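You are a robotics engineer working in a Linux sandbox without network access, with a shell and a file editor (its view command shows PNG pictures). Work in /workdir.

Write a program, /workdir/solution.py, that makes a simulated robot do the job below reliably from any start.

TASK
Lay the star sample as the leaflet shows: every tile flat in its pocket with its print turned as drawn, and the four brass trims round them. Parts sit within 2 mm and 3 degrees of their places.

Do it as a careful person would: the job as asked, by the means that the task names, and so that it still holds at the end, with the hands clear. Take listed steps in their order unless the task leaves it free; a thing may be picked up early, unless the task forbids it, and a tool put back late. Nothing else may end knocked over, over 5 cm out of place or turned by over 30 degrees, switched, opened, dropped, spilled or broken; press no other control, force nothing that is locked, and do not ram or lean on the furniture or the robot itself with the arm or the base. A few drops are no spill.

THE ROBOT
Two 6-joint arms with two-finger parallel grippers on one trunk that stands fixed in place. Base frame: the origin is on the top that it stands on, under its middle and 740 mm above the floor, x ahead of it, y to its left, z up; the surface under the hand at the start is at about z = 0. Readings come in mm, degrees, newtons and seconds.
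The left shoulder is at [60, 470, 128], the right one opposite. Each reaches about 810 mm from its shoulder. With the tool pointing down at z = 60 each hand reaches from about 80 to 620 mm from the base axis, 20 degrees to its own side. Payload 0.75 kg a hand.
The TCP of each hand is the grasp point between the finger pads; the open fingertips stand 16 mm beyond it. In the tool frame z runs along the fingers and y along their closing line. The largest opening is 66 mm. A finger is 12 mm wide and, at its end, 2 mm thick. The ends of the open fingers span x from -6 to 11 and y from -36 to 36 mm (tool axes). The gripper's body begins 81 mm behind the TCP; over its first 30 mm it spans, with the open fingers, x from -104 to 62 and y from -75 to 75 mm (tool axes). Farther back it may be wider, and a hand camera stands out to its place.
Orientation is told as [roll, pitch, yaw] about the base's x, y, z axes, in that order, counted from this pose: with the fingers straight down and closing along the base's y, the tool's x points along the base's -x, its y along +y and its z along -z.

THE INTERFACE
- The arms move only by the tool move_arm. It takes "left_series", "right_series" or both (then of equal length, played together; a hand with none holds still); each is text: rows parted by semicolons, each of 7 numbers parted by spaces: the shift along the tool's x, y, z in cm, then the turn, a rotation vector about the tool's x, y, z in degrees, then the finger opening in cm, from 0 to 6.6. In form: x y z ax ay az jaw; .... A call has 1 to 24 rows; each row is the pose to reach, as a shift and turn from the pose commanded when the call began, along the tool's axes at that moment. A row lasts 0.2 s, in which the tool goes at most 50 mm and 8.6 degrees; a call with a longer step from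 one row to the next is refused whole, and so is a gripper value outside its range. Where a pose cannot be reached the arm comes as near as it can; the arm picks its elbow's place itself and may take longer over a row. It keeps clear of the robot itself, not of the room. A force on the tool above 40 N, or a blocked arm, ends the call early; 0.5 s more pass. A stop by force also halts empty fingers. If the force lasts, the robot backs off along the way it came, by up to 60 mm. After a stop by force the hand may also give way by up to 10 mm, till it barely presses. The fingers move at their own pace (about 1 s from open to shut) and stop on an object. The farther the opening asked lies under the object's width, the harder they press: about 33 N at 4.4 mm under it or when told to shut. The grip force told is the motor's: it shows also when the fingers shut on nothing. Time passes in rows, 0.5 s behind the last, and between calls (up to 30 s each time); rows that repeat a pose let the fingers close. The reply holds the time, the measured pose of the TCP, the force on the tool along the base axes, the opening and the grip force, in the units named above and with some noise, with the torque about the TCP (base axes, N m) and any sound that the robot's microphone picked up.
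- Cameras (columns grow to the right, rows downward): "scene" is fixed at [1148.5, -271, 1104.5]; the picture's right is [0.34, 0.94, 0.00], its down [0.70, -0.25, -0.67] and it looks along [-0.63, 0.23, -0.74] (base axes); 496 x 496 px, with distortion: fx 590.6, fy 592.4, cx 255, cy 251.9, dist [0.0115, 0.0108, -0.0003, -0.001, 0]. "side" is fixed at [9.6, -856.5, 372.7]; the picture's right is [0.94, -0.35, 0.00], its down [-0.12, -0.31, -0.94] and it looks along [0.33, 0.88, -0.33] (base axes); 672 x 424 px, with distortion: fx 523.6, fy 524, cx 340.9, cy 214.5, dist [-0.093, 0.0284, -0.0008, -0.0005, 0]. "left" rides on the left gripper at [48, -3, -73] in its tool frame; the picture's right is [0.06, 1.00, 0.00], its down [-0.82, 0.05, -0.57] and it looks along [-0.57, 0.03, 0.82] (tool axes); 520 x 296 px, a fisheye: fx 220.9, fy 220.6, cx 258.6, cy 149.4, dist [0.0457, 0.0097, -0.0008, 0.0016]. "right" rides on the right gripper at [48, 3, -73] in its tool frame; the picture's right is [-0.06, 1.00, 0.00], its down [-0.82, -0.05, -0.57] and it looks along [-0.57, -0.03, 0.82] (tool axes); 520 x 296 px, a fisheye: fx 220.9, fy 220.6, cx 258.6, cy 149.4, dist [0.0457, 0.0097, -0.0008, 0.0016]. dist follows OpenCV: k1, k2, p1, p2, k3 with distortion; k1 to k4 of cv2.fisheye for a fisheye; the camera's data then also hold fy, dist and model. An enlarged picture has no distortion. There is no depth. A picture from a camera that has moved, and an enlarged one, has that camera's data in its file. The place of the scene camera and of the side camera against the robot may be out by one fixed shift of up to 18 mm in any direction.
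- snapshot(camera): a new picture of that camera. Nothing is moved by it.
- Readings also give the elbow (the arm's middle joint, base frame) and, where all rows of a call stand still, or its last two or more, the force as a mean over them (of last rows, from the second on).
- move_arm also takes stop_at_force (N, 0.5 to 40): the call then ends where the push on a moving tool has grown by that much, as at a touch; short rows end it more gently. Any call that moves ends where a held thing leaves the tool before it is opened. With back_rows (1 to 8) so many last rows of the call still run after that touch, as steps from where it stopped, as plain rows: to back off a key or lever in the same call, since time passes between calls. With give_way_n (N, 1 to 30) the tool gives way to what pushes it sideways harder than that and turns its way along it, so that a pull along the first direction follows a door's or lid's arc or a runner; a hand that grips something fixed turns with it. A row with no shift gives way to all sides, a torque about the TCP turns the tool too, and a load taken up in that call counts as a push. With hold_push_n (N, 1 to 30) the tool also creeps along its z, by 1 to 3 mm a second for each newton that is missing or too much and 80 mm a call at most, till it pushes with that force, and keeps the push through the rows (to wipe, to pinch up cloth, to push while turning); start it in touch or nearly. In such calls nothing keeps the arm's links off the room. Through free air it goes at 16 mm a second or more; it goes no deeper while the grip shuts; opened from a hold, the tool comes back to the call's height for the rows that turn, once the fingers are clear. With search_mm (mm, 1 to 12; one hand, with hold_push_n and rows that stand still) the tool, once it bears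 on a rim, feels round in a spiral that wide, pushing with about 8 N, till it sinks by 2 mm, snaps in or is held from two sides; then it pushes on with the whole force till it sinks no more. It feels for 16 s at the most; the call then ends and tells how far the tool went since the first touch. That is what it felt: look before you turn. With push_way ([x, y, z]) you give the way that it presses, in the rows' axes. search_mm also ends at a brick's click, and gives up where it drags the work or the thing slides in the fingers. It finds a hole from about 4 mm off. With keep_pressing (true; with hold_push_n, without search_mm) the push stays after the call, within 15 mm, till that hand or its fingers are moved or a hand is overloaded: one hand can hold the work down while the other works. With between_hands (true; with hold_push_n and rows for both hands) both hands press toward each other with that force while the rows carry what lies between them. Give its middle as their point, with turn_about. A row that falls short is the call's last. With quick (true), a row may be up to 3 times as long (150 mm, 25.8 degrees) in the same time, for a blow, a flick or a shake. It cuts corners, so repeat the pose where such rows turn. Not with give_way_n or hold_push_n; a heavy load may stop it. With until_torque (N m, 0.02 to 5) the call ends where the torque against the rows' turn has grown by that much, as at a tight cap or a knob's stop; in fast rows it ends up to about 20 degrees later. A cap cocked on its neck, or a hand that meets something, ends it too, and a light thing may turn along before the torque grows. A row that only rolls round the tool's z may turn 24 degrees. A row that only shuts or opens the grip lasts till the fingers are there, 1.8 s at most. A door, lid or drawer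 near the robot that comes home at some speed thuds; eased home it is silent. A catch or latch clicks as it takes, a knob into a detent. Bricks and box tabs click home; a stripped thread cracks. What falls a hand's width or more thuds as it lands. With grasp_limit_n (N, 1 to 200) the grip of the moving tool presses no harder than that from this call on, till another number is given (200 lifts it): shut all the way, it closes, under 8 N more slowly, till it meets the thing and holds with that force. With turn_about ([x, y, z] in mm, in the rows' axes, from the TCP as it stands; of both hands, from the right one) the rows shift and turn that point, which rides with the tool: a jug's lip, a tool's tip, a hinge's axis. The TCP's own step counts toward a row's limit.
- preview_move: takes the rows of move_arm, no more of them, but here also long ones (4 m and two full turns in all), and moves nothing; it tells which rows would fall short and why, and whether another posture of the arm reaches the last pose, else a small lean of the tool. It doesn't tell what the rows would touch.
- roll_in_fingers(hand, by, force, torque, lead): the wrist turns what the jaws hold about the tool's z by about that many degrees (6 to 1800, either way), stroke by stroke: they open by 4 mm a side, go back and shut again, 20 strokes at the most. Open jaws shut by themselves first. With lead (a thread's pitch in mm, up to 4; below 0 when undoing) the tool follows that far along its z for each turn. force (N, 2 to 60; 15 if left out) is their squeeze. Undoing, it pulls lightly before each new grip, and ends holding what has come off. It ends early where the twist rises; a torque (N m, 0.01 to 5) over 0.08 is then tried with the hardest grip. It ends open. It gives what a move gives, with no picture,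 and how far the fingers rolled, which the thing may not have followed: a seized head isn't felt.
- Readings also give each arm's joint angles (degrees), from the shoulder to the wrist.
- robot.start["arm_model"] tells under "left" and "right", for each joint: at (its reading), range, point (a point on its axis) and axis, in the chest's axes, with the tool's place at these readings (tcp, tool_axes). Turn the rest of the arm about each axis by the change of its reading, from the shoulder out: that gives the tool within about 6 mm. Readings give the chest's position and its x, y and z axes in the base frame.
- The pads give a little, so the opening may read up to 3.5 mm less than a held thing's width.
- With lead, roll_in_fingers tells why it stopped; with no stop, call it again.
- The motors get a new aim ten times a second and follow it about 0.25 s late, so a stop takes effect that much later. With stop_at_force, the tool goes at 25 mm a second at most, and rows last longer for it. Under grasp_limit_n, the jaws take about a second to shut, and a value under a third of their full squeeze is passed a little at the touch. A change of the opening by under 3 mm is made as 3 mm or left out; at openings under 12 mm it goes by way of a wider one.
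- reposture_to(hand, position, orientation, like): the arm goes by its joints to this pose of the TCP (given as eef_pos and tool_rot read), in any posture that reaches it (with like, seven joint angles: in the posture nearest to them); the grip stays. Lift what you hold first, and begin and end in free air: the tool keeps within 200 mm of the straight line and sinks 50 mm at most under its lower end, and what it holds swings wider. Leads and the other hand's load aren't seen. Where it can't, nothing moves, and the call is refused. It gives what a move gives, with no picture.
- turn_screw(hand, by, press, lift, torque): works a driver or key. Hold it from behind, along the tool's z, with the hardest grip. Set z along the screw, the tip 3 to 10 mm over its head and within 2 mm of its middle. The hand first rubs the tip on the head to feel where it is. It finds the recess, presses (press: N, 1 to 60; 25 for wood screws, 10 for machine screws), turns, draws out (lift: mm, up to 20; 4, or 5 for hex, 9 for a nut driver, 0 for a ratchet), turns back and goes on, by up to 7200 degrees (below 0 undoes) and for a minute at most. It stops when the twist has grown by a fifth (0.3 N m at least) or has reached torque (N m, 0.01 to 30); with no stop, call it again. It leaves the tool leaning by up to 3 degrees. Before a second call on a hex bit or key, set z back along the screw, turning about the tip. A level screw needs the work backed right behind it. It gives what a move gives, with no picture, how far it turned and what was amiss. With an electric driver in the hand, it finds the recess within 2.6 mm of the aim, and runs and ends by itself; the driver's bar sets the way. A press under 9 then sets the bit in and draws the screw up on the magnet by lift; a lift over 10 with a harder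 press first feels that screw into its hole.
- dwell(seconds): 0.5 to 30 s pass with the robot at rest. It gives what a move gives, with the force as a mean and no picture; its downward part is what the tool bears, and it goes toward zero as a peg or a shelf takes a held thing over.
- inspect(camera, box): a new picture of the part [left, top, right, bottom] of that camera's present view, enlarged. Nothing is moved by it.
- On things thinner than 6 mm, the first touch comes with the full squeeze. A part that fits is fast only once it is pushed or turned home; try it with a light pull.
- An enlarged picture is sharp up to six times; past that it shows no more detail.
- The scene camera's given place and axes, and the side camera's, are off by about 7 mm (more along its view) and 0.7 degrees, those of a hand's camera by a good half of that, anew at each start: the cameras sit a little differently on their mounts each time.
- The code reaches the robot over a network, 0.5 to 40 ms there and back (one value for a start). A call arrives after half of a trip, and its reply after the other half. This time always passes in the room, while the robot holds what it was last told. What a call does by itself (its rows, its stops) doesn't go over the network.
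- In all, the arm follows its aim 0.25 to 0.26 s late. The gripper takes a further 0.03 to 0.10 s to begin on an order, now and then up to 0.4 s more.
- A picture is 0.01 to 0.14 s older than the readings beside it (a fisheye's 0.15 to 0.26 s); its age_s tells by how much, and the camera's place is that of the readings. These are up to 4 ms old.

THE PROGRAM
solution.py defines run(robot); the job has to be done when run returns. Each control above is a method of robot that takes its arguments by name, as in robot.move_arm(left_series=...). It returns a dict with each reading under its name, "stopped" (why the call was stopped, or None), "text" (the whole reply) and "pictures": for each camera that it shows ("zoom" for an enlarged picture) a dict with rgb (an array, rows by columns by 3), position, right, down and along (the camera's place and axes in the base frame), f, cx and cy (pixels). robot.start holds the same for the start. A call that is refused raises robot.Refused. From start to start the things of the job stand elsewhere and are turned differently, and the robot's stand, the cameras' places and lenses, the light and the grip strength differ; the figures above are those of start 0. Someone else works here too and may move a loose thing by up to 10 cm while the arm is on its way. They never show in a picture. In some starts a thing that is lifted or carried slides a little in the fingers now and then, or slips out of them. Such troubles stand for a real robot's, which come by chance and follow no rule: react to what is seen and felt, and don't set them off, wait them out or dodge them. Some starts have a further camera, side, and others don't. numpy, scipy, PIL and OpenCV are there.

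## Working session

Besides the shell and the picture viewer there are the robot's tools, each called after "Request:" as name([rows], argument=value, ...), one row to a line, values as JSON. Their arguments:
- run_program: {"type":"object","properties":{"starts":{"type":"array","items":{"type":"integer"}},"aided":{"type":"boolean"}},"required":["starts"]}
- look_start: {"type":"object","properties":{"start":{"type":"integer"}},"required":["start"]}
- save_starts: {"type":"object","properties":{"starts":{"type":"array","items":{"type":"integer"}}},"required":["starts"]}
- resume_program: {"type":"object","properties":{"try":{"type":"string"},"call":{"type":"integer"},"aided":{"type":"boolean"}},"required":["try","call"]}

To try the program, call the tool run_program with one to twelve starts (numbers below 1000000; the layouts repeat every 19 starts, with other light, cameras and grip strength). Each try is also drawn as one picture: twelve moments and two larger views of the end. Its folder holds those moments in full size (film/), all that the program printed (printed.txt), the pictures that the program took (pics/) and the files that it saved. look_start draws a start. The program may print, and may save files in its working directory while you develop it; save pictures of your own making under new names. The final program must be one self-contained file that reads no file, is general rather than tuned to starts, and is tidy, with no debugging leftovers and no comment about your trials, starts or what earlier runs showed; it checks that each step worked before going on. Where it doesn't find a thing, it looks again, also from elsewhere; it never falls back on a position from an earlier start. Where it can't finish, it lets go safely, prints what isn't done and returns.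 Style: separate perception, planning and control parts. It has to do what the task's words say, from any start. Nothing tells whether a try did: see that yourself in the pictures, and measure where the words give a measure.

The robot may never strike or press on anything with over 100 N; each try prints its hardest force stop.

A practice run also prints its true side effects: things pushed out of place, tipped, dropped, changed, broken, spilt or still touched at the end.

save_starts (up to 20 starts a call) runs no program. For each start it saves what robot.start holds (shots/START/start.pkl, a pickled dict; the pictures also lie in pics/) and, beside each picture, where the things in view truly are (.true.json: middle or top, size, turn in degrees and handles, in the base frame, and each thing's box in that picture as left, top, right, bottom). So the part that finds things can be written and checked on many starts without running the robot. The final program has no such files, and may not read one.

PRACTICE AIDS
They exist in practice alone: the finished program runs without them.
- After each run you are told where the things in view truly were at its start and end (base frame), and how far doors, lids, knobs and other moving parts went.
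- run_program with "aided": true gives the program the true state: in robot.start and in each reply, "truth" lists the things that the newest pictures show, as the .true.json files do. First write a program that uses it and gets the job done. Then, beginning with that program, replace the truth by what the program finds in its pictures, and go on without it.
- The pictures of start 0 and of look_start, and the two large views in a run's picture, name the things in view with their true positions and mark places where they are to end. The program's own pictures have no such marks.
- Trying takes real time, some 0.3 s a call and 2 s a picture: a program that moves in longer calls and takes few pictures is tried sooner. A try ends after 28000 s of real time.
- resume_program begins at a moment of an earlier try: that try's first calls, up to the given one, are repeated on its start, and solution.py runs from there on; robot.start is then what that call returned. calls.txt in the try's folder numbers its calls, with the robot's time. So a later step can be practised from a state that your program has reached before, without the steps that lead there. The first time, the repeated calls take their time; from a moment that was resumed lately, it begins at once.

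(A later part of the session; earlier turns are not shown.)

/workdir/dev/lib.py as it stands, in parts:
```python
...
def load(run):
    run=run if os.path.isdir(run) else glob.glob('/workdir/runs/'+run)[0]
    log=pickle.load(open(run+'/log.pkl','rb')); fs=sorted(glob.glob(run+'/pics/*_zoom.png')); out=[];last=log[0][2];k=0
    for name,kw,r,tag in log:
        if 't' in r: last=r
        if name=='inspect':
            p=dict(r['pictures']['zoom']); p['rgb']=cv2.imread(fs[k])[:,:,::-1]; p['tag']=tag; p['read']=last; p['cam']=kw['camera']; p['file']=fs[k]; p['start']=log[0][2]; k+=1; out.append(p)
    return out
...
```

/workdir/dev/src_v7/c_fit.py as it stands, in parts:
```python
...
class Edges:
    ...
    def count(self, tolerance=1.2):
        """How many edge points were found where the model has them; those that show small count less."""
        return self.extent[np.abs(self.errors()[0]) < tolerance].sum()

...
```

```bash
cd /workdir; cat src/i_hands.py src/j_job.py
```

```text
# ======================================================================================================
# Control: taking parts and laying them
# ======================================================================================================

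class Hands:
    """What the hands do with one part, steered by their cameras."""

    def __init__(self, bench):
        self.bench = bench

    def servo(self, arm, sight, aim, tolerance, hover=0.0, capture=np.inf, tries=14):
        """Look and nudge in turn till the fingertips are at aim(); the tolerance widens as the tries go by.

        The hand stays hover mm above that while it is farther off to the side, or turned more, than capture.
        """
        tolerance, hovers, held_up = np.array(tolerance, float), True, 0
        for count in range(tries):
            self.note = ''
            sight()
            miss = arm.miss(aim())
            dbg('      miss', miss, self.note)
            if (np.abs(miss) <= tolerance * (1 + count / tries)).all():
                return
            held_up = held_up + 1 if miss[2] < -3 and not hovers else 0
            if held_up == 3:
                raise Mishap("the hand has come down on something")
            hovers = (np.abs(miss[[0, 1, 5]]) >= capture).any()
            arm.nudge(aim(), tolerance, hover * hovers)
        raise Mishap("the hand does not settle")

    def sight_part(self, arm, part, box, reach):
        """Correct a loose part's pose from a new picture; reach is how many mm it may be off."""
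        bench, view, seen, before = self.bench, arm.look(box), copy.copy(part), part.pose
        if bench.on_grid(part):
            bench.sight_grid(arm, view, others=[part])
        others = [thing for thing in bench.loose + bench.laid if thing is not part]
        scale = pixels_per_mm(view, carry(view.tool, FINGERTIP) * (1, 1, 0) + UP * part.top)
        edges = refine_loose(view, seen, others, narrowing(reach * scale), reach, 4.0)
        moved = np.linalg.norm(seen.position - part.position)
        if edges.share(1.8) < 0.55 or moved > 2.5 * reach or not shows_print(view, seen):
            dbg('lost part %.2f' % edges.share(1.8), twist_between(before, seen.pose))
            raise Mishap(f"a {part.kind} part is not where it was")
        part.spread = part.spread + spread_of(reach / 9, reach / 30)
        part.learn(seen.pose, edges.spread)
        if part.kind != "trim" and tilt_of(part.pose) < 4:
            part.learn(aligned(part.pose, UP), spread_of(100.0, (0.4, 0.4, 100.0)))
        self.note = 'part %.2f seen %s -> %s z %.1f tilt %.1f' % (edges.share(1.8), twist_between(before, seen.pose), twist_between(before, part.pose)[[0, 1, 2]], part.bottom, tilt_of(part.pose))

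    def sight_load(self, arm):
        """Measure how the part sits in the fingers; returns the view, in which the part hides what is behind it."""
        if not arm.holds:
            raise Mishap("the part is not in the fingers")
        load = arm.load
        view = arm.look(WIDE if load.part.kind == "trim" else CLOSE)
        for reach, give in ((8, 2.0), (30, 6.0)):
            seen = Thing(load.part.kind, view.tool @ load.pose)
            spread = spread_of((2 * give, 1.0, 2 * give), (0.5, give, 1.0), view.tool[:3, :3])
            edges = fit(view, [seen], narrowing(reach), free={seen: spread})[seen]
            if edges.share(1.8) > 0.55:
                break
        else:
            dbg('held', edges.share(1.8))
            raise Mishap("the part cannot be made out in the fingers")
        part = load.known.carried(view.tool)
        if not part.learn(seen.pose, edges.spread):
            dbg('SLID', twist_between(load.known.pose, inverse(view.tool) @ part.pose))
            load.known = part.carried(inverse(view.tool))
        load.pose = inverse(view.tool) @ part.pose
        self.note = 'held %.2f seen %s -> %s' % (edges.share(1.8), twist_between(load.known.pose, inverse(view.tool) @ seen.pose), twist_between(load.known.pose, load.pose)[[0, 1, 2, 4]])
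        view.riders.append(carry(load.pose, part.shape.corners))
        return view

    def sight_both(self, arm, loose):
        view = self.sight_load(arm)
        self.bench.sight_grid(arm, view, loose)
        self.note += ' ' + view.note

    def take(self, arm, grasp):
        """Pick up a loose part; a trim's end is looked at first, to tell where its middle is."""
        bench, part = self.bench, grasp.part
        is_trim, height = part.kind == "trim", max(TRAVEL_HEIGHT, part.top + 30)
        if is_trim:
            bench.travel(arm, at_least(grasp.end_view, height), FULL_OPENING)
            self.sight_part(arm, part, CLOSE, 10.0)
            dbg('   end', self.note)
        bench.travel(arm, at_height(grasp.tool, height + 5), FULL_OPENING)
        self.sight_part(arm, part, WIDE, 4.0 if is_trim else 7.0)
        dbg('   above', self.note)
        if grasp.make_room(bench.obstacles) == np.inf:
            raise Mishap("there is no room for the fingers")
        arm.opening = grasp.opening
        arm.move(backed(grasp.tool, grasp.depth + 7), pace=15)
        self.servo(arm, lambda: self.sight_part(arm, part, WIDE if is_trim else CLOSE, 3.0), lambda: grasp.tool,
                   (1.5, min(1.5, grasp.gap / 2.5), 1.1, 1.6, 1.6, 0.8 if is_trim else 1.5),
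                   hover=grasp.depth + 5, capture=(4, max(grasp.gap - 3, 1.0), 3))
        self.close_on(arm, grasp)
        bench.loose.remove(part)
        arm.move(raised(arm.tool, 4), at_height(arm.tool, height), pace=12)
        self.sight_load(arm)
        dbg('   lifted', self.note)

    def close_on(self, arm, grasp):
        arm.grip(max(grasp.breadth - 10, 0))
        arm.load = Load(grasp, arm.tool)
        dbg('   gripped', arm.width, arm.load.pose[:3, 3], np.sqrt(np.diag(arm.load.known.spread)), arm.force)
        if not arm.holds:
            self.let_go(arm, grasp.opening)
            raise Mishap("the fingers did not close on the part as they should")

    def let_go(self, arm, opening):
        arm.load.part.pose, arm.load = arm.tool @ arm.load.pose, None
        arm.grip(opening)

    def put(self, arm, place):
        """Let the held part go just over a place in the grid, with the fingertips clear of the laid tiles."""
        bench, part = self.bench, arm.load.part

        def aim(outward=0.0, bottom=RIM_TOP + 1):
            tool = bench.grid.pose @ place @ pose((0, outward, bottom - FLOOR)) @ inverse(arm.load.pose)
            return at_least(tool, TILE_TOP + 2.2)

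        def sight(loose=0.6):
            self.sight_both(arm, loose)
        bench.travel(arm, at_least(aim(), TRAVEL_HEIGHT))
        sight(1.5)
        dbg('   over', self.note)
        if part.kind == "trim":
            self.lower_trim(arm, sight, aim)
        else:
            arm.move(raised(aim(), 10), pace=12)
            self.servo(arm, sight, aim, (0.55, 0.55, 1.3, 1.5, 1.5, 0.6), 9.0, (2.2, 2.2, 1.5))
        self.let_go(arm, arm.load.breadth + 10)
        part.pose = bench.grid.pose @ place
        bench.rise(arm, TRAVEL_HEIGHT)

    def lower_trim(self, arm, sight, aim):
        """Bring the held trim down into its channel, anew if it catches on the rib or the rim.

        It comes down outside its place, where the mitres of its neighbours leave it more room. In the channel it
        is eased against the rim, as it would stay leaning on the rib's sloping side.
        """
        arm.move(raised(aim(4.0), 17), pace=12)
        self.servo(arm, sight, lambda: aim(4.0, RIM_TOP + 3.5), (1.2, 1.2, 1.5, 1.5, 0.6, 0.4), 14.0, (2.2, 2.2, 0.8))
        for _ in range(3):
            self.servo(arm, sight, lambda: aim(0.7), (0.7, 0.7, 1.5, 1.5, 0.6, 0.3))
            for outward in (0.7, 0.7, 2.2):
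                arm.nudge(aim(outward, FLOOR), np.array([1.0, 0.9, 1.0, 1.8, 0.6, 0.35]))
                sight()
                dbg('      pushed', arm.miss(aim(0.0, FLOOR)), self.note, 'bottom %.1f' % (arm.tool @ arm.load.pose)[2, 3], arm.force)
            if arm.miss(aim(0.0, FLOOR))[2] > -1.6:
                return

    def set_down(self, arm):
        """Let the held part go just over its refuge; it is a loose part again."""
        load, part, tolerance = arm.load, arm.load.part, np.array([2.5, 2.5, 1.3, 2.0, 1.5, 2.0])
        tool = raised(load.refuge, load.floor + 2.5 - carry(load.refuge @ load.pose, part.shape.corners)[:, 2].min())
        self.bench.travel(arm, at_least(tool, TRAVEL_HEIGHT))
        arm.move(raised(tool, 7), pace=12)
        for _ in range(4):
            if (np.abs(arm.miss(tool)) > tolerance).any():
                arm.nudge(tool, tolerance)
        self.let_go(arm, load.opening)
        part.pose, part.spread, part.rough = raised(part.pose, -2.5), spread_of(6.0, 6.0), part.kind == "trim"
        self.bench.loose.append(part)
        self.bench.rise(arm, TRAVEL_HEIGHT)

    def move_aside(self, arm, grasp, spot):
        self.take(arm, grasp)
        arm.load.refuge, arm.load.floor = grasp.tool_over(spot), spot[2, 3]
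        self.set_down(arm)

    def stand_up(self, giver, first, meeting, taker, second, spot):
        """Roll a lying trim upright by passing it from hand to hand over the grid, by which both hands steer."""
        bench, trim = self.bench, first.part
        self.take(giver, first)
        bench.travel(giver, meeting @ inverse(giver.load.pose))
        self.sight_both(giver, 2.0)
        dbg('   meeting', self.note)
        trim.pose, trim.spread, second.part = giver.tool @ giver.load.pose, spread_of(1.5, 1.0), trim

        def sight(loose=0.8):
            view = taker.look()
            bench.sight_grid(taker, view, loose, others=[trim, hand_of(giver)])
            self.note = view.note
        try:
            taker.drift, taker.opening = np.zeros(6), second.opening
            taker.move(backed(second.tool, 90), backed(second.tool, 35))
            sight(2.0)
            dbg('   taker', self.note)
            taker.move(backed(second.tool, second.depth + 7), pace=12)
            self.servo(taker, sight, lambda: second.tool, (2.5, 1.2, 1.3, 1.6, 1.2, 1.0), second.depth + 5, (5, 3.5, 3))
            self.close_on(taker, second)
            taker.load.refuge, taker.load.floor, bench.busy = second.tool_over(spot), spot[2, 3], taker
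            self.let_go(giver, first.opening)
        finally:
            free = giver if taker.load else taker
            free.move(backed(free.tool, 60), pace=15)
            bench.park(free)
        self.sight_load(taker)
        dbg('   passed', self.note)
        self.set_down(taker)

    def lies_right(self, part, place, view):
        self.bench.sight_grid(self.bench.busy, view, others=[part])
        off = misfit(view, part, place, self.bench.laid)
        dbg('   misfit', off, twist_between(np.eye(4), inverse(place) @ part.pose), view.note)
        return (off < ((3.2, 2.0) if part.kind == "trim" else 1.35)).all()

    def settle(self, part, place, glance):
        """Whether a part lies flat in a place; a tile that rests on a rib there is drawn off it.

        With glance, a tile is first looked at from where the busy hand is. A trim is looked at from over the
        tiles, since it gleams from straight above and mirrors the rim from outside.
        """
        bench = self.bench
        if part.kind == "trim":
            return self.lies_right(part, place, bench.view_down(place, side=-1, aside=-60.0))
        if glance and self.lies_right(part, place, bench.busy.look(CLOSE)):
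            return True
        for tries_left in (3, 2, 1, 0):
            if self.lies_right(part, place, bench.view_down(place, CLOSE, height=170.0, yaws=(0, 90, 180, 270))):
                return True
            if not tries_left or not is_near(part.pose, place):
                return False
            self.coax(part, place)

    def coax(self, tile, place):
        """Press lightly on a tile and draw it toward its pocket, on past it by what the arm gives."""
        dbg('COAX')
        bench, way = self.bench, twist_between(tile.pose, place) * (1, 1, 0, 0, 0, 1)
        choice = best_press(bench.busy_first, tile.pose)
        if choice is None:
            raise Mishap("a tile on a rib is out of reach")
        arm, tool = choice
        bench.travel(arm, at_height(tool, TRAVEL_HEIGHT), 24.0)
        bench.sight_grid(arm, arm.look(), others=[tile])
        pressing = at_height(tool, TILE_TOP - 1.5)
        arm.move(raised(pressing, 12), pace=12)
        arm.move(pressing, pace=3)
        dbg('   pressed', arm.miss(pressing), arm.force)
        arm.move(twisted(pressing, 1.2 * way + np.r_[3 * unit(way[:3]), 0, 0, 0]), pace=1.5)
        dbg('   drawn', arm.miss(pressing), arm.force)
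        bench.rise(arm, TRAVEL_HEIGHT)
        tile.pose = twisted(tile.pose, twist_between(tile.pose, place) / 2)


# ======================================================================================================
# The job: the leaflet's steps in their order, and what to do after a mishap
# ======================================================================================================

class Job:
    """Fills the slots step by step. After a mishap it looks where the part in hand has got to and takes that first."""

    ROUNDS = 30

    def __init__(self, robot):
        self.bench = Bench(robot)
        self.hands = Hands(self.bench)
        self.part = self.first = self.trouble = None

    def open_slots(self):
        return [slot for slot in self.bench.slots if not slot.part]

    def places(self, slot):
        return [self.bench.grid.pose @ place for place in slot.places()]

    def lay_sample(self):
        self.bench.calibrate()
        self.bench.survey()
        for _ in range(3):
            while self.open_slots():
                step = self.open_slots()[0].step
                self.persist(self.advance, lambda: all(slot.step != step for slot in self.open_slots()))
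            self.persist(self.inspect_sample)
            if not self.open_slots():
                return

    def persist(self, action, done=None):
        """Repeat an action till done() holds, or else till it has once gone through; recover after each mishap."""
        for _ in range(self.ROUNDS):
            try:
                if self.trouble:
                    self.recover()
                if not (done and done()):
                    checkpoint(self.bench)
                    action()
                if not done or done():
                    return
            except Mishap as mishap:
                dbg('MISHAP', mishap)
                print(f"Mishap: {mishap}")
                self.trouble, arm = mishap, self.bench.busy
                arm.troubles.append(arm.tool)
                if arm.load:
                    arm.load.part.pose = arm.tool @ arm.load.pose
        raise Mishap("too many tries have failed")

    def advance(self):
        """Lay one part of the step that is due, or else get one ready for that."""
        bench, kind = self.bench, self.open_slots()[0].kind
        stray = [part for part in bench.loose if bench.on_grid(part) and not part.rough]
        self.first = self.first if self.first in bench.loose else next(iter(stray), None)
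        if self.first and self.first.kind != kind:
            parts, tried = [], self.move_aside(self.first)
        else:
            parts, slots = bench.gather(kind), [slot for slot in self.open_slots() if slot.kind == kind]
            lying, upright = ([part for part in parts if on_its_side(part) == side] for side in (True, False))
            pairs = pairings(bench.busy_first, upright, slots, bench.grid.pose, self.first)
            pairs = [(part, slot) for part, slot in pairs if bench.is_clear(part, self.places(slot)[0], 1.0)]
            tried = self.stand_up(lying) or any(step(*pair) for step in (self.lay, self.move_aside) for pair in pairs)
        if not tried:
            self.part = self.first or next(iter(parts), None)
            raise Mishap(f"no {kind} part can be taken")

    def lay(self, part, slot):
        """Bring a part to its slot; returns whether there was a way to try that."""
        bench, places = self.bench, self.places(slot)
        choice = best_grasp(bench.arms, part, places, bench.obstacles)
        if not choice:
            return False
        (arm, grasp, k), self.part = choice, part
        dbg(arm.side, slot, 'from', part.position, 'yaw', grasp.yaw, 'lean', grasp.lean, 'gap', grasp.gap, 'shift', grasp.shift, 'slot yaw %.0f' % wrapped(yaw_of(places[k]) + grasp.yaw))
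        self.hands.take(arm, grasp)
        self.hands.put(arm, slot.places()[k])
        self.accept(part, slot, places[k], glance=True)
        return True

    def accept(self, part, slot, place, glance=False):
        """Count a part as laid if it lies right in its slot; else it is a loose part, and the first to be taken."""
        bench = self.bench
        bench.loose, slot.part = [each for each in bench.loose if each is not part], None
        if self.hands.settle(part, place, glance):
            slot.part, part.pose, part.rough, self.first = part, place, False, None
        else:
            dbg('NOT SEATED')
            self.first = bench.look_for(part)
        self.part = None

    def move_aside(self, part, slot=None):
        """Put a part on a free spot, one from which its slot can be reached; returns whether there was a way."""
        bench = self.bench
        spots = [spot for spot in bench.spots(part) if not slot or leads_on(bench.arms, part.kind, spot, self.places(slot))]
        choice = best_grasp(bench.arms, part, spots, bench.obstacles)
        if not choice:
            return False
        (arm, grasp, k), self.part = choice, part
        dbg('ASIDE', arm.side, part.kind, part.position, 'to', spots[k][:3, 3])
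        self.hands.move_aside(arm, grasp, spots[k])
        self.first = bench.look_for(part)
        return True

    def stand_up(self, trims):
        """Stand up one of these lying trims; returns whether there was a way to try that."""
        bench = self.bench
        places = [place for slot in self.open_slots() for place in self.places(slot)]
        middle = np.clip(bench.grid.position, (250, -40, 0), (330, 40, 0))
        for trim in trims:
            spots = [spot for spot in bench.spots(trim) if leads_on(bench.arms, "trim", spot, places)]
            choice = best_handover(bench.arms, trim, middle, spots, bench.obstacles)
            if choice:
                dbg('STAND UP', choice[0].side, trim.position, choice[1].yaw, choice[1].lean, choice[1].gap, 'to', choice[5][:3, 3])
                self.part = trim
                self.hands.stand_up(*choice)
                self.first = bench.look_for(trim)
                return True
        return False

    def inspect_sample(self):
        """Look over the finished sample, and closely at whatever does not plainly lie right."""
        for slot in self.bench.doubtful():
            dbg('DOUBT', slot)
            self.part = slot.part
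            self.accept(slot.part, slot, slot.part.pose)

    def recover(self):
        """Put back what is still held, find the grid again if need be, and see where the part in hand is now."""
        bench = self.bench
        bench.free_hands()
        if bench.busy.load:
            self.hands.set_down(bench.busy)
        if isinstance(self.trouble, GridLost):
            bench.find_grid(bench.busy)
        if self.part:
            self.part = self.first = bench.look_for(self.part)
            dbg('FOUND', self.part and (self.part.kind, self.part.middle, round(yaw_of(self.part.pose)), round(tilt_of(self.part.pose))))
        slots = self.open_slots()
        for slot in (slot for slot in slots if slot.step == slots[0].step):
            for place in self.places(slot):
                if self.part and self.part.kind == slot.kind and is_near(self.part.pose, place):
                    self.accept(self.part, slot, place)
        self.part = self.trouble = None

    def finish(self):
        """Leave the hands empty and clear, and tell what is not done."""
        bench = self.bench
        for _ in range(3):
            try:
                if self.trouble:
                    bench.free_hands()
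                if bench.busy and bench.busy.load:
                    self.hands.set_down(bench.busy)
                bench.use(None)
                break
            except Mishap as mishap:
                print(f"The hands are not clear yet: {mishap}")
                self.trouble = mishap
        for slot in self.open_slots():
            print(f"Not done: {slot}")
        if not self.open_slots():
            print("The sample is laid.")


def run(robot):
    job = Job(robot)
    try:
        job.lay_sample()
    except Mishap as mishap:
        print(f"Giving up: {mishap}")
        job.trouble = mishap
    job.finish()
```

```bash
cd /workdir/dev; cat b.sh wrap.py chaos.py x6.py st.py f.sh; cp -r ../src src_v7
```

```text
#!/bin/sh
cd /workdir/dev; cat ../src/[a-z]_*.py "$@" wrap.py > ../solution.py; python3 -m py_compile ../solution.py

# ---------------- development wrapper ----------------
import pickle, time, traceback
np.set_printoptions(precision=2, suppress=True, linewidth=200)
class Rec:
    def __init__(s, robot):
        s.robot = robot; s.log = [('start', {}, s.strip(robot.start), None)]; s.start = robot.start; s.Refused = robot.Refused; s.tag = None; s.npic = 0; s.fits = []; s.t = 0
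    def strip(s, r):
        d = dict(r); d['pictures'] = {c: {k: v for k, v in p.items() if k != 'rgb'} for c, p in r.get('pictures', {}).items()}
        d.pop('text', None)
        return d
    def __getattr__(s, name):
        def f(**kw):
            r = getattr(s.robot, name)(**kw)
            if name == 'inspect': s.npic += 1
            s.t = r.get('t', s.t)
            s.log.append((name, kw, s.strip(r), s.tag)); return r
        return f
    def save(s): pickle.dump(s.log, open('log.pkl', 'wb')); pickle.dump(s.fits, open('fits.pkl', 'wb'))
REC = None
def dbg(*a):
    with open('dbg.txt', 'a') as f: print('[%d p%d t%.0f]' % (len(REC.log) - 1, REC.npic - 1, REC.t), *a, file=f)
    if str(a[0])[:3].isupper(): print('[%d]' % (len(REC.log) - 1), *[str(x)[:90] for x in a])
STATES = {}
def checkpoint(bench):
    robots = [a.robot for a in bench.arms]
    def plain(x):
        if isinstance(x, Thing): return (x.kind, x.pose, x.spread, x.rough)
    STATES[len(REC.log) - 1] = pickle.dumps(dict(arms=[{k: v for k, v in vars(a).items() if k in ('offsets', 'drift', 'sag', 'slack', 'mounts', 'mount_error', 'white', 'opening', 'command')} for a in bench.arms],
        grid=bench.grid.pose, loose=[plain(p) for p in bench.loose], laid=[plain(s.part) for s in bench.slots], busy=bench.arms.index(bench.busy) if bench.busy else None, start={k: REC.start[k] for k in ('arm_model', 'chest position')}, boards=bench.boards))
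    pickle.dump(STATES, open('states.pkl', 'wb'))
def restore(robot, text):
    import base64
    d = pickle.loads(base64.b64decode(text)); robot.start = {**d['start'], **robot.start}; robot.log[0][2].update(d['start']); job = Job(robot); bench = job.bench
    def thing(x):
        if x: t = Thing(x[0], x[1]); t.spread = x[2]; t.rough = len(x) > 3 and x[3]; return t
    for a, v in zip(bench.arms, d['arms']): vars(a).update(v)
    bench.grid.pose, bench.loose, bench.busy = d['grid'], [thing(x) for x in d['loose']], None if d['busy'] is None else bench.arms[d['busy']]
    bench.boards = d['boards']
    for s, x in zip(bench.slots, d['laid']): s.part = thing(x)
    return job
_look = Arm.look
def look(self, *a, **k):
    v = _look(self, *a, **k); v.number = REC.npic - 1; v.side = self.side; v.white = self.white; return v
Arm.look = look
_fit = fit
def fit(view, things, *a, **k):
    before = view.tool.copy(); f = _fit(view, things, *a, **k)
    REC.fits.append(dict(n=getattr(view, 'number', -1), side=getattr(view, 'side', None), white=getattr(view, 'white', None), before=before, tool=view.tool.copy(), mount=view.mount, opening=view.opening, things=[(t.kind, t.pose.copy(), f[t].count(), f[t].expected) for t in things]))
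    return f
_run = globals().get('experiment') or run
def run(robot):
    global REC
    REC = Rec(robot); t0 = time.process_time()
    try: _run(REC)
    except Exception: print(traceback.format_exc())
    finally: print('cpu %.0f s, sim %.0f s, calls %d, pictures %d' % (time.process_time() - t0, REC.t, len(REC.log), REC.npic)); REC.save()
_look2 = Arm.look
def look2(self, *a, **k):
    v = _look2(self, *a, **k); REC.fits.append(dict(n=v.number, side=v.side, white=v.white, before=v.tool, tool=v.tool, mount=v.mount, opening=v.opening, things=[], hold=self.load.pose if self.load else None)); return v
Arm.look = look2
STUDIES = []
def record_study(bench, view, slanted, place, known, seen):
    dbg('   study', place[:2, 3], ' '.join('%.0f/%.2f/%.2f/%.0f/%.0f' % (s / 8, e[0].share(), e[1].share(), np.degrees(np.arctan2(e[0].thing.pose[2, 1], e[0].thing.pose[2, 2])), e[0].thing.middle[2]) for s, e in sorted(identify_trim.fits, key=lambda x: -x[0])[:6]), seen and (seen.middle, round(yaw_of(seen.pose), 1), seen.pose[2, :3]))
    vs = [view, slanted]
    if globals().get('CHAOS') and any(np.linalg.norm(place[:2, 3] - p) < 150 for p in DROPS[-1:]):
        try: vs.append(bench.view_down(place, aside=-SLANT_ASIDE * np.sign(view.tool[:3, 0] @ place[:3, 1])))
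        except Mishap: pass
    STUDIES.append(dict(views=[(v.number, v.tool) for v in vs], place=place, grid=bench.grid.pose, known=[(t.kind, t.pose) for t in known if t.kind != 'grid'], seen=seen and seen.pose))
    pickle.dump(STUDIES, open('studies.pkl', 'wb'))

CHAOS, DROPS = dict(tile=0.4, trim=0.55), []
_send, _take = Arm.send, Hands.take
def send(self, poses):
    fate = getattr(self, 'fate', None)
    if self.load and fate is not None and len(poses) > 8 and fingertip_height(self.tool) > 50 and np.linalg.norm((poses[-1] - poses[0])[:2, 3]) > 40:
        k = max(3, int(fate * (len(poses) - 2))); self.fate = None
        _send(self, poses[:k]); DROPS.append(self.tool[:2, 3]); self.opening = min(66, self.load.breadth + 14)
        dbg('DROP', self.load.part.kind, self.tool[:3, 3])
        _send(self, [poses[k - 1]] * 2); self.opening = 0; _send(self, [poses[k - 1]])
        raise Mishap('chaos: the held thing left the tool')
    _send(self, poses)
def take(self, arm, grasp):
    global RNG
    if 'RNG' not in globals(): RNG = np.random.default_rng(int(abs(self.bench.grid.position[0] * 1000)))
    arm.fate = None; _take(self, arm, grasp); kind = 'trim' if grasp.part.kind == 'trim' else 'tile'
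    count = take.__dict__.setdefault(kind, [])
    if RNG.random() < CHAOS[kind] and len(count) < 6: arm.fate = RNG.uniform(0.3, 1.0); count.append(1)
Arm.send, Hands.take = send, take

def carry_on(job):
    job.bench.calibrate = job.bench.survey = lambda: None
    try: job.lay_sample()
    except Mishap as mishap: print('Giving up', mishap); job.trouble = mishap
    job.finish()
def experiment(robot):
    job = restore(robot, STATE)
    if job.bench.busy is None:
        for arm in job.bench.arms: arm.reseat(job.bench.parking(arm))
    carry_on(job)
import pickle,sys,glob,base64,numpy as np
np.set_printoptions(precision=1,suppress=True)
run=glob.glob('/workdir/runs/'+sys.argv[1])[0]; S=pickle.load(open(run+'/states.pkl','rb'))
print(list(S))
for k in sys.argv[2:]:
    d=pickle.loads(S[int(k)]); print(k,[(x[0],x[1][:3,3].round(1).tolist(),round(np.degrees(np.arctan2(x[1][1,0],x[1][0,0]))),x[3]) for x in d['loose']])
    open('state.py','w').write('STATE = %r\n'%base64.b64encode(S[int(k)]).decode())
#!/bin/bash
awk -F'[][ ]' -v a=$2 -v b=$3 '$2>=a && $2<=b' /workdir/runs/$1/dbg.txt | sed 's/np.float64//g; s/array//g; s/  */ /g; s/\[ /[/g; s/ \]/]/g' | cut -c1-${4:-200}
```

```bash
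cd /workdir/dev; ./f.sh 029_start42 1345 1372 220; echo; ./f.sh 029_start45 590 615 220; echo; ./f.sh 029_start49 660 684 220; cat > t28.py <<'E'
import pickle,sys,numpy as np
np.set_printoptions(precision=1,suppress=True,linewidth=200)
for a in sys.argv[1:]:
    r,n=a.split(':'); L=pickle.load(open(f'/workdir/runs/{r}/log.pkl','rb')); n=int(n)
    print(r, L[0][2]['arm_model']['left']['range'])
    for k in range(n-4,min(n+3,len(L))):
        d=L[k][2]
        if 'left_eef_pos' in d: print(k,L[k][0],list(L[k][1])[:1],np.array(d['left_eef_pos']),np.array(d['left_joint angles']),np.array(d['right_eef_pos']),np.array(d['right_joint angles']),d.get('stopped'))
E
python3 t28.py 029_start42:1369 029_start45:612 029_start49:681
```

```text
[1349 p497 t3008] study [368.82 -58.13] 2177/0.44/0.65/0/37 1790/0.33/0.35/-0/36 1129/0.76/0.06/-30/30 1104/0.44/0.30/-59/28 961/0.58/0.48/30/17 922/0.04/0.24/60/28 None
[1355 p500 t3021] study [368.82 -58.13] 2593/0.75/0.47/0/40 1795/0.37/0.37/-0/37 1377/0.38/0.36/-60/34 1243/0.44/0.43/-90/28 1214/0.43/0.40/90/29 1085/0.45/0.29/-59/29 (([367.87, -46.92, 39.84]), (-88.1), ([-0., 0., 1.])
[1357 p501 t3026] right the trim of step 6 at (114, -0) mm from the grid's middle from [367.87 -46.89 30.84] yaw 0 lean 18 gap 7.0 shift 25 slot yaw -90
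[1360 p502 t3034] end part 1.00 seen [-1.21 -0.05 3.59 0.02 0.01 -0.12] -> [0.28 0.1 0.87] z 31.3 tilt 0.2
[1363 p503 t3039] above part 0.81 seen [-0.15 -0.11 0.35 0.05 -0. 0.12] -> [-0.1 0.16 0.13] z 31.6 tilt 0.1
[1365 p504 t3044] miss [45.88 23.41 -0.97 3.2 2.46 -46.1] part 0.68 seen [0.84 0.02 0.11 0.18 0.01 -0.49] -> [0.59 -0.05 0.52] z 31.1 tilt 0.6
[1367 p505 t3047] lost part 0.00 [0. 0. 0. -0. -0. 0.]
[1367 p505 t3047] MISHAP a trim part is not where it was
[1369 p505 t3050] MISHAP a pose is out of reach
[1370 p505 t3051] MISHAP a pose is out of reach
[1371 p505 t3052] MISHAP a pose is out of reach
[1372 p505 t3052] MISHAP a pose is out of reach

[590 p221 t962] study [148.55 28.99] 4920/1.00/0.99/90/7 4920/1.00/0.99/90/7 3991/0.85/0.80/28/8 3608/0.76/0.93/-30/9 3607/0.99/0.39/-90/18 3574/0.99/0.39/-90/18 (([147.42, 25.52, 6.69]), (85.7), ([-0.01, 1. , -0.]))
[592 p222 t967] FOUND ('trim', ([147.42, 25.52, 6.69]), 86, 0)
[592 p222 t967] STAND UP left [138.44 26.2 6.7] 180 10 7.0 to [339.7 -226.87 12.]
[594 p223 t969] end part 1.00 seen [2.33 0.9 -1.5 -0.01 0.01 0.61] -> [1.86 0.73 0.02] z -0.9 tilt 0.9
[597 p224 t972] above part 1.00 seen [-2.7 -0.26 -0.57 -0.24 0.01 -0.68] -> [-2.68 -0.23 -0.58] z -2.0 tilt 1.1
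[600 p225 t974] miss [-13.63 67.85 -100.42 -16. -13.57 88.81] part 1.00 seen [-0.71 -0.09 -0.44 -0.1 0.02 0.2] -> [-0.56 -0.18 -0.28] z -2.2 tilt 1.1
[602 p226 t975] miss [-4.7 69.72 -107.9 -18.61 -16.06 102.59] part 1.00 seen [0.78 -0.1 0.41 0.01 -0.01 -0.38] -> [0.54 -0.3 0.3] z -1.6 tilt 0.9
[604 p227 t980] miss [-0.36 61. -105.17 -27.48 -15.32 103.53] part 1.00 seen [-0.31 -0.4 0.17 -0.43 0.03 -0.31] -> [-0.21 -0.39 0.1] z -1.8 tilt 1.1
[606 p228 t982] miss [29.3 71.15 -144.69 -22.36 -7.46 170.94] part 0.85 seen [0.18 -0.01 0.03 0.05 -0. 0.12] -> [0.05 -0.01 0.01] z -1.8 tilt 1.1
[609 p229 t985] miss [69.97 64.97 -128.09 -11.25 14.3 137.16] part 1.00 seen [-1.12 1.48 0.15 0.81 -0.06 0.47] -> [-0.84 1.28 -0.06] z -2.7 tilt 1.6
[611 p230 t986] lost part 0.02 [0.06 0.85 0.37 1.23 -0.09 0.35]
[611 p230 t986] MISHAP a trim part is not where it was
[612 p230 t987] MISHAP a pose is out of reach
[613 p230 t988] MISHAP a pose is out of reach
[614 p230 t989] MISHAP a pose is out of reach
[615 p230 t989] MISHAP a pose is out of reach

[660 p253 t1023] study [371.27 -44.21] 2934/0.78/0.78/0/36 2877/0.81/0.66/0/37 2301/0.68/0.50/-0/37 2169/0.51/0.61/-29/39 1339/0.46/0.52/-90/26 1105/0.22/0.43/30/30 (([370.02, -38.75, 36.27]), (-81.2), ([0.01, 0. , 1.]))
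[662 p254 t1029] FOUND ('trim', ([370.02, -38.75, 36.27]), -81, 1)
[662 p254 t1029] right the trim of step 6 at (114, -0) mm from the grid's middle from [370.03 -38.86 27.28] yaw 0 lean 18 gap 7.0 shift 25 slot yaw -92
[665 p255 t1037] end part 0.91 seen [-0.75 -0.03 4. -0.5 -0.07 0.06] -> [0.68 0.5 1.02] z 25.8 tilt 1.2
[669 p256 t1045] above part 0.83 seen [-0.34 -0.05 0.21 0.06 0.01 0.01] -> [-0.28 -0.02 0.26] z 26.0 tilt 1.2
[673 p257 t1050] miss [81.04 15.7 -42.91 -15.82 3.15 118.53] part 0.81 seen [-0.09 -0.01 0.1 -0.13 -0.02 -0.06] -> [-0.06 0.01 0.03] z 26.0 tilt 1.2
[677 p258 t1052] miss [79.14 15.86 -32.51 -16.83 4.02 118.81] part 0.83 seen [-0.08 -0.01 0.12 -0.06 -0.01 -0.] -> [-0.05 -0.01 0.01] z 26.0 tilt 1.2
[680 p259 t1056] grid 0.00 [0. 0. 0. 0.]
[680 p259 t1056] MISHAP the grid is not where it was
[681 p259 t1056] MISHAP a pose is out of reach
[682 p259 t1057] MISHAP a pose is out of reach
[683 p259 t1058] MISHAP a pose is out of reach
[684 p259 t1059] MISHAP a pose is out of reach
029_start42 [[-175.0, 175.0], [-104.0, 70.0], [0.0, 0.0], [2.0, 178.0], [-175.0, 175.0], [-105.0, 126.0], [-175.0, 175.0]]
1366 move_arm ['right_series'] [226.5 396.2 229.1] [ 22.1 -33.7   0.  120.2   1.6  93.7  21. ] [363.  -56.9  57.2] [45.5 38.6  0.  67.5 22.1 79.4 84.5] None
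1368 reposture_to ['hand'] [226.5 396.2 229.1] [ 22.1 -33.7   0.  120.2   1.6  93.7  21. ] [363.  -57.   57.2] [45.5 38.6  0.  67.5 22.1 79.4 84.5] None
1369 move_arm ['right_series'] [226.5 396.2 229.1] [ 22.1 -33.7   0.  120.2   1.6  93.7  21. ] [333.1 -19.8  83.1] [ 53.5  62.3   0.   17.9  16.1 118.3  57.8] None
1370 reposture_to ['hand'] [226.5 396.2 229.1] [ 22.1 -33.7   0.  120.2   1.6  93.7  21. ] [333.4 -19.7  84.2] [ 53.5  62.8   0.   16.7  16.1 119.   57.9] None
1371 reposture_to ['hand'] [226.5 396.2 229.1] [ 22.1 -33.7   0.  120.2   1.6  93.7  21. ] [333.4 -19.6  84.2] [ 53.5  62.8   0.   16.7  16.1 119.   57.9] None
029_start45 [[-175.0, 175.0], [-104.0, 70.0], [0.0, 0.0], [2.0, 178.0], [-175.0, 175.0], [-105.0, 126.0], [-175.0, 175.0]]
608 move_arm ['left_series'] [ 83.  123.7 154.4] [  81.1  -12.     0.   120.1   11.    53.2 -152.6] [ 228.1 -400.9  228. ] [ 21.9 -33.8   0.  120.5   0.4  93.4  22.4] None
610 move_arm ['left_series'] [ 78.2  70.8 207.3] [  95.4    0.8    0.    95.2  -16.7   74.5 -175.1] [ 228.1 -400.9  228. ] [ 21.9 -33.8   0.  120.5   0.4  93.4  22.4] None
612 reposture_to ['hand'] [ 78.2  70.1 206.8] [  95.5    1.     0.    95.   -17.    74.6 -175.1] [ 228.1 -400.9  228. ] [ 21.9 -33.8   0.  120.5   0.4  93.4  22.4] None
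613 reposture_to ['hand'] [ 78.2  70.  206.9] [  95.5    1.     0.    95.   -17.    74.6 -175.1] [ 228.1 -400.9  228. ] [ 21.9 -33.8   0.  120.5   0.4  93.4  22.4] None
614 reposture_to ['hand'] [ 78.1  69.8 207. ] [  95.5    1.     0.    95.   -17.    74.6 -175.1] [ 228.1 -400.9  228. ] [ 21.9 -33.8   0.  120.5   0.4  93.4  22.4] None
029_start49 [[-175.0, 175.0], [-104.0, 70.0], [0.0, 0.0], [2.0, 178.0], [-175.0, 175.0], [-105.0, 126.0], [-175.0, 175.0]]
678 move_arm ['right_series'] [232.8 410.4 230.2] [ 23.2 -33.5   0.  120.   -3.8  93.9  19.8] [ 611.2 -346.4  231.3] [  21.5   16.9    0.    78.6  -34.8   50.1 -174.9] None
679 move_arm ['right_series'] [232.8 410.4 230.2] [ 23.2 -33.5   0.  120.   -3.8  93.9  19.8] [ 614.  -351.8  232.8] [  20.8   16.9    0.    78.5  -34.3   49.6 -175.3] None
681 reposture_to ['hand'] [232.8 410.4 230.2] [ 23.2 -33.5   0.  120.   -3.8  93.9  19.8] [ 614.1 -351.8  233.2] [  20.8   16.9    0.    78.4  -34.3   49.6 -175.3] None
682 reposture_to ['hand'] [232.8 410.4 230.2] [ 23.2 -33.5   0.  120.   -3.8  93.9  19.8] [ 614.1 -351.4  233.3] [  20.8   16.8    0.    78.4  -34.3   49.6 -175.3] None
683 reposture_to ['hand'] [232.8 410.4 230.2] [ 23.2 -33.5   0.  120.   -3.8  93.9  19.8] [ 614.1 -351.4  233.6] [  20.8   16.8    0.    78.4  -34.3   49.6 -175.3] None
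```

```bash
cd /workdir/dev; cat > t28.py <<'E'
import pickle,sys,numpy as np
np.set_printoptions(precision=1,suppress=True,linewidth=200)
for a in sys.argv[1:]:
    r,n,m,side=a.split(':'); L=pickle.load(open(f'/workdir/runs/{r}/log.pkl','rb'))
    print(r)
    for k in range(int(n),min(int(m)+1,len(L))):
        d=L[k][2]
        if 'left_eef_pos' in d:
            rows=L[k][1].get(side+'_series','')
            print(k,L[k][0],rows.count(';')+1 if rows else '',np.array(d[side+'_eef_pos']),np.array(d[side+'_tool_rot']),np.array(d[side+'_joint angles']),d.get('stopped'), np.array(rows.split(';')[-1].split(),float) if rows else '', [k for k in d if k not in L[0][2]])
E
python3 t28.py 029_start42:1350:1366:right 029_start45:588:602:left 029_start49:658:674:right
```

```text
029_start42
1350 move_arm 15 [268.9 -62.3 129. ] [  -2.6   37.  -178.8] [ 77.4  13.9   0.   99.  -40.9  61.1 -86.2] None [-11.3   0.3   2.7   0.3  33.1  -0.4   6.6] ["right joints allow a turn about the tool's z of"]
1352 move_arm 13 [331.2 -56.9 161.6] [  -1.8   10.1 -177.4] [  59.7   22.6    0.    72.    -7.7   78.5 -122. ] None [  7.2  -0.2   0.9  -0.2 -26.6   0.4   6.6] ["right joints allow a turn about the tool's z of"]
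1354 move_arm 8 [379.3 -53.9 160.6] [  -1.8    3.3 -177.4] [  53.    32.8    0.    54.9   -1.4   88.8 -129.7] None [ 4.7 -0.   1.  -0.1 -6.6  0.   6.6] ["right joints allow a turn about the tool's z of"]
1356 move_arm 15 [270.3 -62.7 130.6] [  -2.7   37.3 -178.8] [ 77.3  13.7   0.   99.2 -41.3  61.  -86.2] None [-11.3   0.3   2.7   0.3  33.1  -0.4   6.6] ["right joints allow a turn about the tool's z of"]
1358 move_arm 24 [295.5 -52.7 109.8] [-1.2 29.4 59.2] [ 60.7  54.6   0.   29.6  -0.5 125.3   1. ] None [  2.3  -1.5   2.8 -77.9  -0.5 124.    6.6] ['right hand out of reach, approached as far as the arm can', "right joints allow a turn about the tool's z of"]
1359 move_arm 23 [298.8 -40.  104.2] [-1.5 27.3 46.2] [ 59.1  57.6   0.   24.2   5.5 125.2  14.6] None [ -9.2   2.6  -3.  -50.8  -3.8 114.8   6.6] ['right hand out of reach, approached as far as the arm can', "right joints allow a turn about the tool's z of"]
1361 move_arm 24 [302.  -41.8 103.9] [-1.  27.1 49.5] [ 59.1  57.7   0.   24.    4.2 125.3  10.9] None [ -7.9  -4.5  -3.6  35.6   3.4 -85.8   6.6] ['right hand out of reach, approached as far as the arm can', "right joints allow a turn about the tool's z of"]
1362 move_arm 18 [349.8 -26.7  90.5] [ -3.4  18.7 -43.6] [49.8 39.5  0.  58.6 19.  84.6 90.6] None [ -4.5  -2.7  -1.5 -35.6  -4.1  86.1   6.6] ["right joints allow a turn about the tool's z of"]
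1364 move_arm 18 [350.  -27.8  64.3] [ -3.2  18.3 -43.8] [49.9 40.2  0.  62.2 18.8 80.2 89.5] None [-1.1 -0.1  2.7  0.  -0.5 -0.   2.6] ["right joints allow a turn about the tool's z of"]
1366 move_arm 12 [363.  -56.9  57.2] [ -4.5  21.7 -45.2] [45.5 38.6  0.  67.5 22.1 79.4 84.5] None [-3.1 -1.3 -0.1  0.8  3.1  1.2  2.6] ["right joints allow a turn about the tool's z of"]
029_start45
589 move_arm 11 [188.3  22.6 157.8] [  3.  -13.2 176.8] [  68.4   23.5    0.    71.7   13.2   87.7 -115.5] None [  7.6   0.5   1.1  -1.3 -18.8   0.    6.6] ["left joints allow a turn about the tool's z of"]
591 move_arm 18 [ 63.2  40.2 125.1] [  0.2  28.4 177.4] [102.2  18.1   0.   90.2 -28.7  78.3 -73. ] None [-12.7  -1.5   6.7   3.4  46.1   0.1   6.6] ['left hand out of reach, approached as far as the arm can', "left joints allow a turn about the tool's z of"]
593 move_arm 22 [ 70.5  41.1 119.8] [ -0.8  26.2 177.6] [100.3  18.2   0.   90.2 -26.5  77.7 -74.8] None [  5.6  -6.9   8.8  34.1 -22.7 -85.1   6.6] ['left hand out of reach, approached as far as the arm can', "left joints allow a turn about the tool's z of"]
595 move_arm 24 [ 64.9  46.5 118.1] [ -2.2  27.5 168.4] [101.9  16.1   0.   94.3 -28.7  74.3 -80.1] None [-6.6 -1.7 -2.5 -3.5  4.4 19.   6.6] ['left hand out of reach, approached as far as the arm can', "left joints allow a turn about the tool's z of"]
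596 move_arm 7 [ 64.1  40.6 120.8] [  0.9  24.6 178.3] [100.6  17.4   0.   91.  -25.3  76.1 -74.3] None [  0.1   1.5   0.9   3.7  -5.1 -18.8   6.6] ['left hand out of reach, approached as far as the arm can', "left joints allow a turn about the tool's z of"]
598 move_arm 24 [ 65.3  49.4 119.6] [ -1.3  26.8 166.1] [101.7  14.2   0.   96.6 -28.4  71.9 -82.3] None [-0.1 -1.6  3.6 -3.7  5.7 18.9  3.2] ['left hand out of reach, approached as far as the arm can', "left joints allow a turn about the tool's z of"]
599 move_arm 7 [ 65.4  40.1 116.6] [  2.   23.2 178.7] [ 99.8  16.8   0.   92.2 -24.3  73.9 -74.5] None [ -0.    1.7   1.    3.4  -5.8 -18.8   3.2] ['left hand out of reach, approached as far as the arm can', "left joints allow a turn about the tool's z of"]
601 move_arm 20 [ 65.2  51.7 123.3] [  0.2  26.1 164. ] [101.4  12.    0.   98.7 -28.   69.3 -84.6] None [ 0.3 -1.7  0.3 -5.6 13.4 -1.2  3.2] ['left hand out of reach, approached as far as the arm can', "left joints allow a turn about the tool's z of"]
029_start49
659 move_arm 7 [381.1 -37.9 156.6] [  -1.3    2.7 -169.2] [  53.7   37.4    0.    47.7   -0.9   92.1 -137.2] None [ 4.6  0.2  1.   0.2 -6.6 -0.1  6.6] ["right joints allow a turn about the tool's z of"]
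661 move_arm 15 [273.9 -55.4 126.3] [  -0.5   37.1 -169.7] [ 76.3  13.5   0.  100.1 -41.1  56.5 -93.9] None [-11.2  -0.2   2.7  -1.1  33.5  -0.    6.6] ["right joints allow a turn about the tool's z of"]
663 move_arm 24 [293.7 -42.  108. ] [ 0.1 30.1 84.5] [ 65.2  56.8   0.   25.9 -11.7 125.5 -23.7] None [  1.4  -0.8   2.7 -76.7  -3.9 123.6   6.6] ['right hand out of reach, approached as far as the arm can', "right joints allow a turn about the tool's z of"]
664 move_arm 23 [291.9 -42.1 108.3] [ 0.  30.1 83.1] [ 65.2  56.8   0.   25.9 -11.  125.8 -22.2] None [ -9.8   1.9  -3.2 -48.6  -5.6 115.3   6.6] ['right hand out of reach, approached as far as the arm can', "right joints allow a turn about the tool's z of"]
666 move_arm 24 [370.4  16.5  94. ] [   5.8   19.8 -121.9] [  59.6   33.9    0.    68.3   -7.4   58.4 -174.7] None [  -7.6   -6.9   -3.2   56.4    5.4 -128.9    6.6] ['right hand out of reach, approached as far as the arm can', "right joints allow a turn about the tool's z of"]
667 move_arm 24 [339.2  28.2 106.3] [ 10.8  24.9 170.8] [  69.6   61.5    0.    16.   -27.6  107.1 -106.1] None [ -1.7  -6.9  -1.2 -56.   -6.6 129.3   6.6] ['right hand out of reach, approached as far as the arm can', "right joints allow a turn about the tool's z of"]
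668 move_arm 2 [338.5  26.2  91.8] [ 11.   24.9 170.9] [  69.6   57.5    0.    26.6  -26.9  101.4 -103. ] None [-0.2  0.2  0.3  0.5 -0.2  0.2  6.6] ["right joints allow a turn about the tool's z of"]
670 move_arm 24 [337.1  27.1 102.5] [  9.8  25.1 166.6] [  69.6   61.8    0.    16.   -27.2  107.7 -102. ] None [  3.2  -4.4   2.  -61.5 -12.5 165.1   2.6] ['right hand out of reach, approached as far as the arm can', "right joints allow a turn about the tool's z of"]
671 move_arm 24 [337.4  27.1  99.4] [  9.7  25.2 166.1] [  69.6   61.8    0.    16.7  -27.2  107.2 -101.2] None [  2.8  -4.3   2.  -55.  -14.3 149.8   2.6] ['right hand out of reach, approached as far as the arm can', "right joints allow a turn about the tool's z of"]
672 move_arm 7 [337.3  26.   97.6] [  9.8  25.3 165.6] [  69.6   61.8    0.    17.   -27.2  107.2 -100.6] None [-0.7 -0.2  0.4 -5.8 -1.1 22.   2.6] ['right hand out of reach, approached as far as the arm can', "right joints allow a turn about the tool's z of"]
674 move_arm 24 [336.6  25.2 100.7] [  9.8  25.3 165. ] [  69.6   62.7    0.    14.6  -27.4  108.8 -100.8] None [-72.8 -59.5   2.5 -26.2  -2.5 144.9   2.6] ['right hand out of reach, approached as far as the arm can', "right joints allow a turn about the tool's z of"]
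```

```bash
cd /workdir/dev; cat > t29.py <<'E'
import pickle,sys,glob,numpy as np
np.set_printoptions(precision=0,suppress=True,linewidth=200)
keys={}
for r in sorted(glob.glob('/workdir/runs/02[3-9]*')):
    try: L=pickle.load(open(r+'/log.pkl','rb'))
    except Exception: continue
    last=-99
    for k,(name,kw,d,_) in enumerate(L):
        for key in d:
            if key not in L[0][2]: keys[key]=keys.get(key,0)+1
            if 'out of reach' in key:
                side=key.split()[0]
                if k-last>25: print(r[-11:],k,side,np.array(d[side+'_eef_pos']),np.array(d[side+'_tool_rot']),np.array(d[side+'_joint angles']),str(d[key])[:150])
                last=k
print(keys)
E
python3 t29.py
```

```text
029_start42 1296 right [292. -45. 110.] [-1. 31. 84.] [ 66.  56.   0.  28. -13. 125. -24.] row 17 (row 17: joint 5 at its end (1 is at the shoulder); short by 5.0 mm and 3.0 degrees)
029_start42 1358 right [296. -53. 110.] [-1. 29. 59.] [ 61.  55.   0.  30.  -0. 125.   1.] row 21 (row 21: joint 5 at its end (1 is at the shoulder); short by 6.0 mm and 3.0 degrees)
029_start45 591 left [ 63.  40. 125.] [  0.  28. 177.] [102.  18.   0.  90. -29.  78. -73.] row 14 (row 14: the arm would meet the robot's body; short by 10.0 mm and 3.0 degrees)
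029_start49 663 right [294. -42. 108.] [ 0. 30. 84.] [ 65.  57.   0.  26. -12. 126. -24.] row 19 (row 19: joint 5 at its end (1 is at the shoulder); short by 1.0 mm and 6.0 degrees)
029_start49 709 right [ 618. -271.  287.] [  50.   30. -125.] [  30.   20.    0.   68.  -44.   53. -175.] row 3 (row 3: joint 6 at its end (1 is at the shoulder); short by 49.0 mm and 7.0 degrees)
{"left joints allow a turn about the tool's z of": 10085, "right joints allow a turn about the tool's z of": 9643, '1.30 times; it has an f, cx and cy of its own': 7560, '1.88 times; it has an f, cx and cy of its own': 5949, 'left_mean force': 1875, 'right_mean force': 1875, 'stopped in row 9 (left hand)': 3, 'stopped in row 7 (right hand)': 4, 'stopped in row 6 (left hand)': 1, 'stopped in row 10 (left hand)': 1, 'stopped in row 5 (left hand)': 2, 'stopped in row 10 (right hand)': 1, 'stopped in row 7 (left hand)': 2, 'stopped in row 8 (left hand)': 4, '11.28 times; it has an f, cx and cy of its own': 1, 'taken': 69, '7.10 times; it has an f, cx and cy of its own': 1, '6.15 times; it has an f, cx and cy of its own': 4, '6.12 times; it has an f, cx and cy of its own': 2, '6.19 times; it has an f, cx and cy of its own': 7, '6.17 times; it has an f, cx and cy of its own': 4, '6.14 times; it has an f, cx and cy of its own': 2, '6.18 times; it has an f, cx and cy of its own': 5, '6.22 times; it has an f, cx and cy of its own': 7, '6.20 times; it has an f, cx and cy of its own': 5, '6.36 times; it has an f, cx and cy of its own': 3, '6.21 times; it has an f, cx and cy of its own': 5, '6.23 times; it has an f, cx and cy of its own': 5, '6.26 times; it has an f, cx and cy of its own': 1, 'stopped in row 13 (left hand)': 1, 'stopped in row 3 (left hand)': 1, '6.27 times; it has an f, cx and cy of its own':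 1, '6.24 times; it has an f, cx and cy of its own': 2, '6.09 times; it has an f, cx and cy of its own': 1, '6.07 times; it has an f, cx and cy of its own': 1, '6.16 times; it has an f, cx and cy of its own': 5, '6.11 times; it has an f, cx and cy of its own': 1, '6.13 times; it has an f, cx and cy of its own': 2, 'stopped in row 9 (right hand)': 1, 'stopped in row 8 (right hand)': 3, 'stopped in row 17 (left hand)': 1, '6.25 times; it has an f, cx and cy of its own': 1, '6.33 times; it has an f, cx and cy of its own': 1, '6.06 times; it has an f, cx and cy of its own': 1, 'stopped in row 6 (right hand)': 1, 'right hand out of reach, approached as far as the arm can': 33, 'left hand out of reach, approached as far as the arm can': 12, '4.96 times; it has an f, cx and cy of its own': 1}
```

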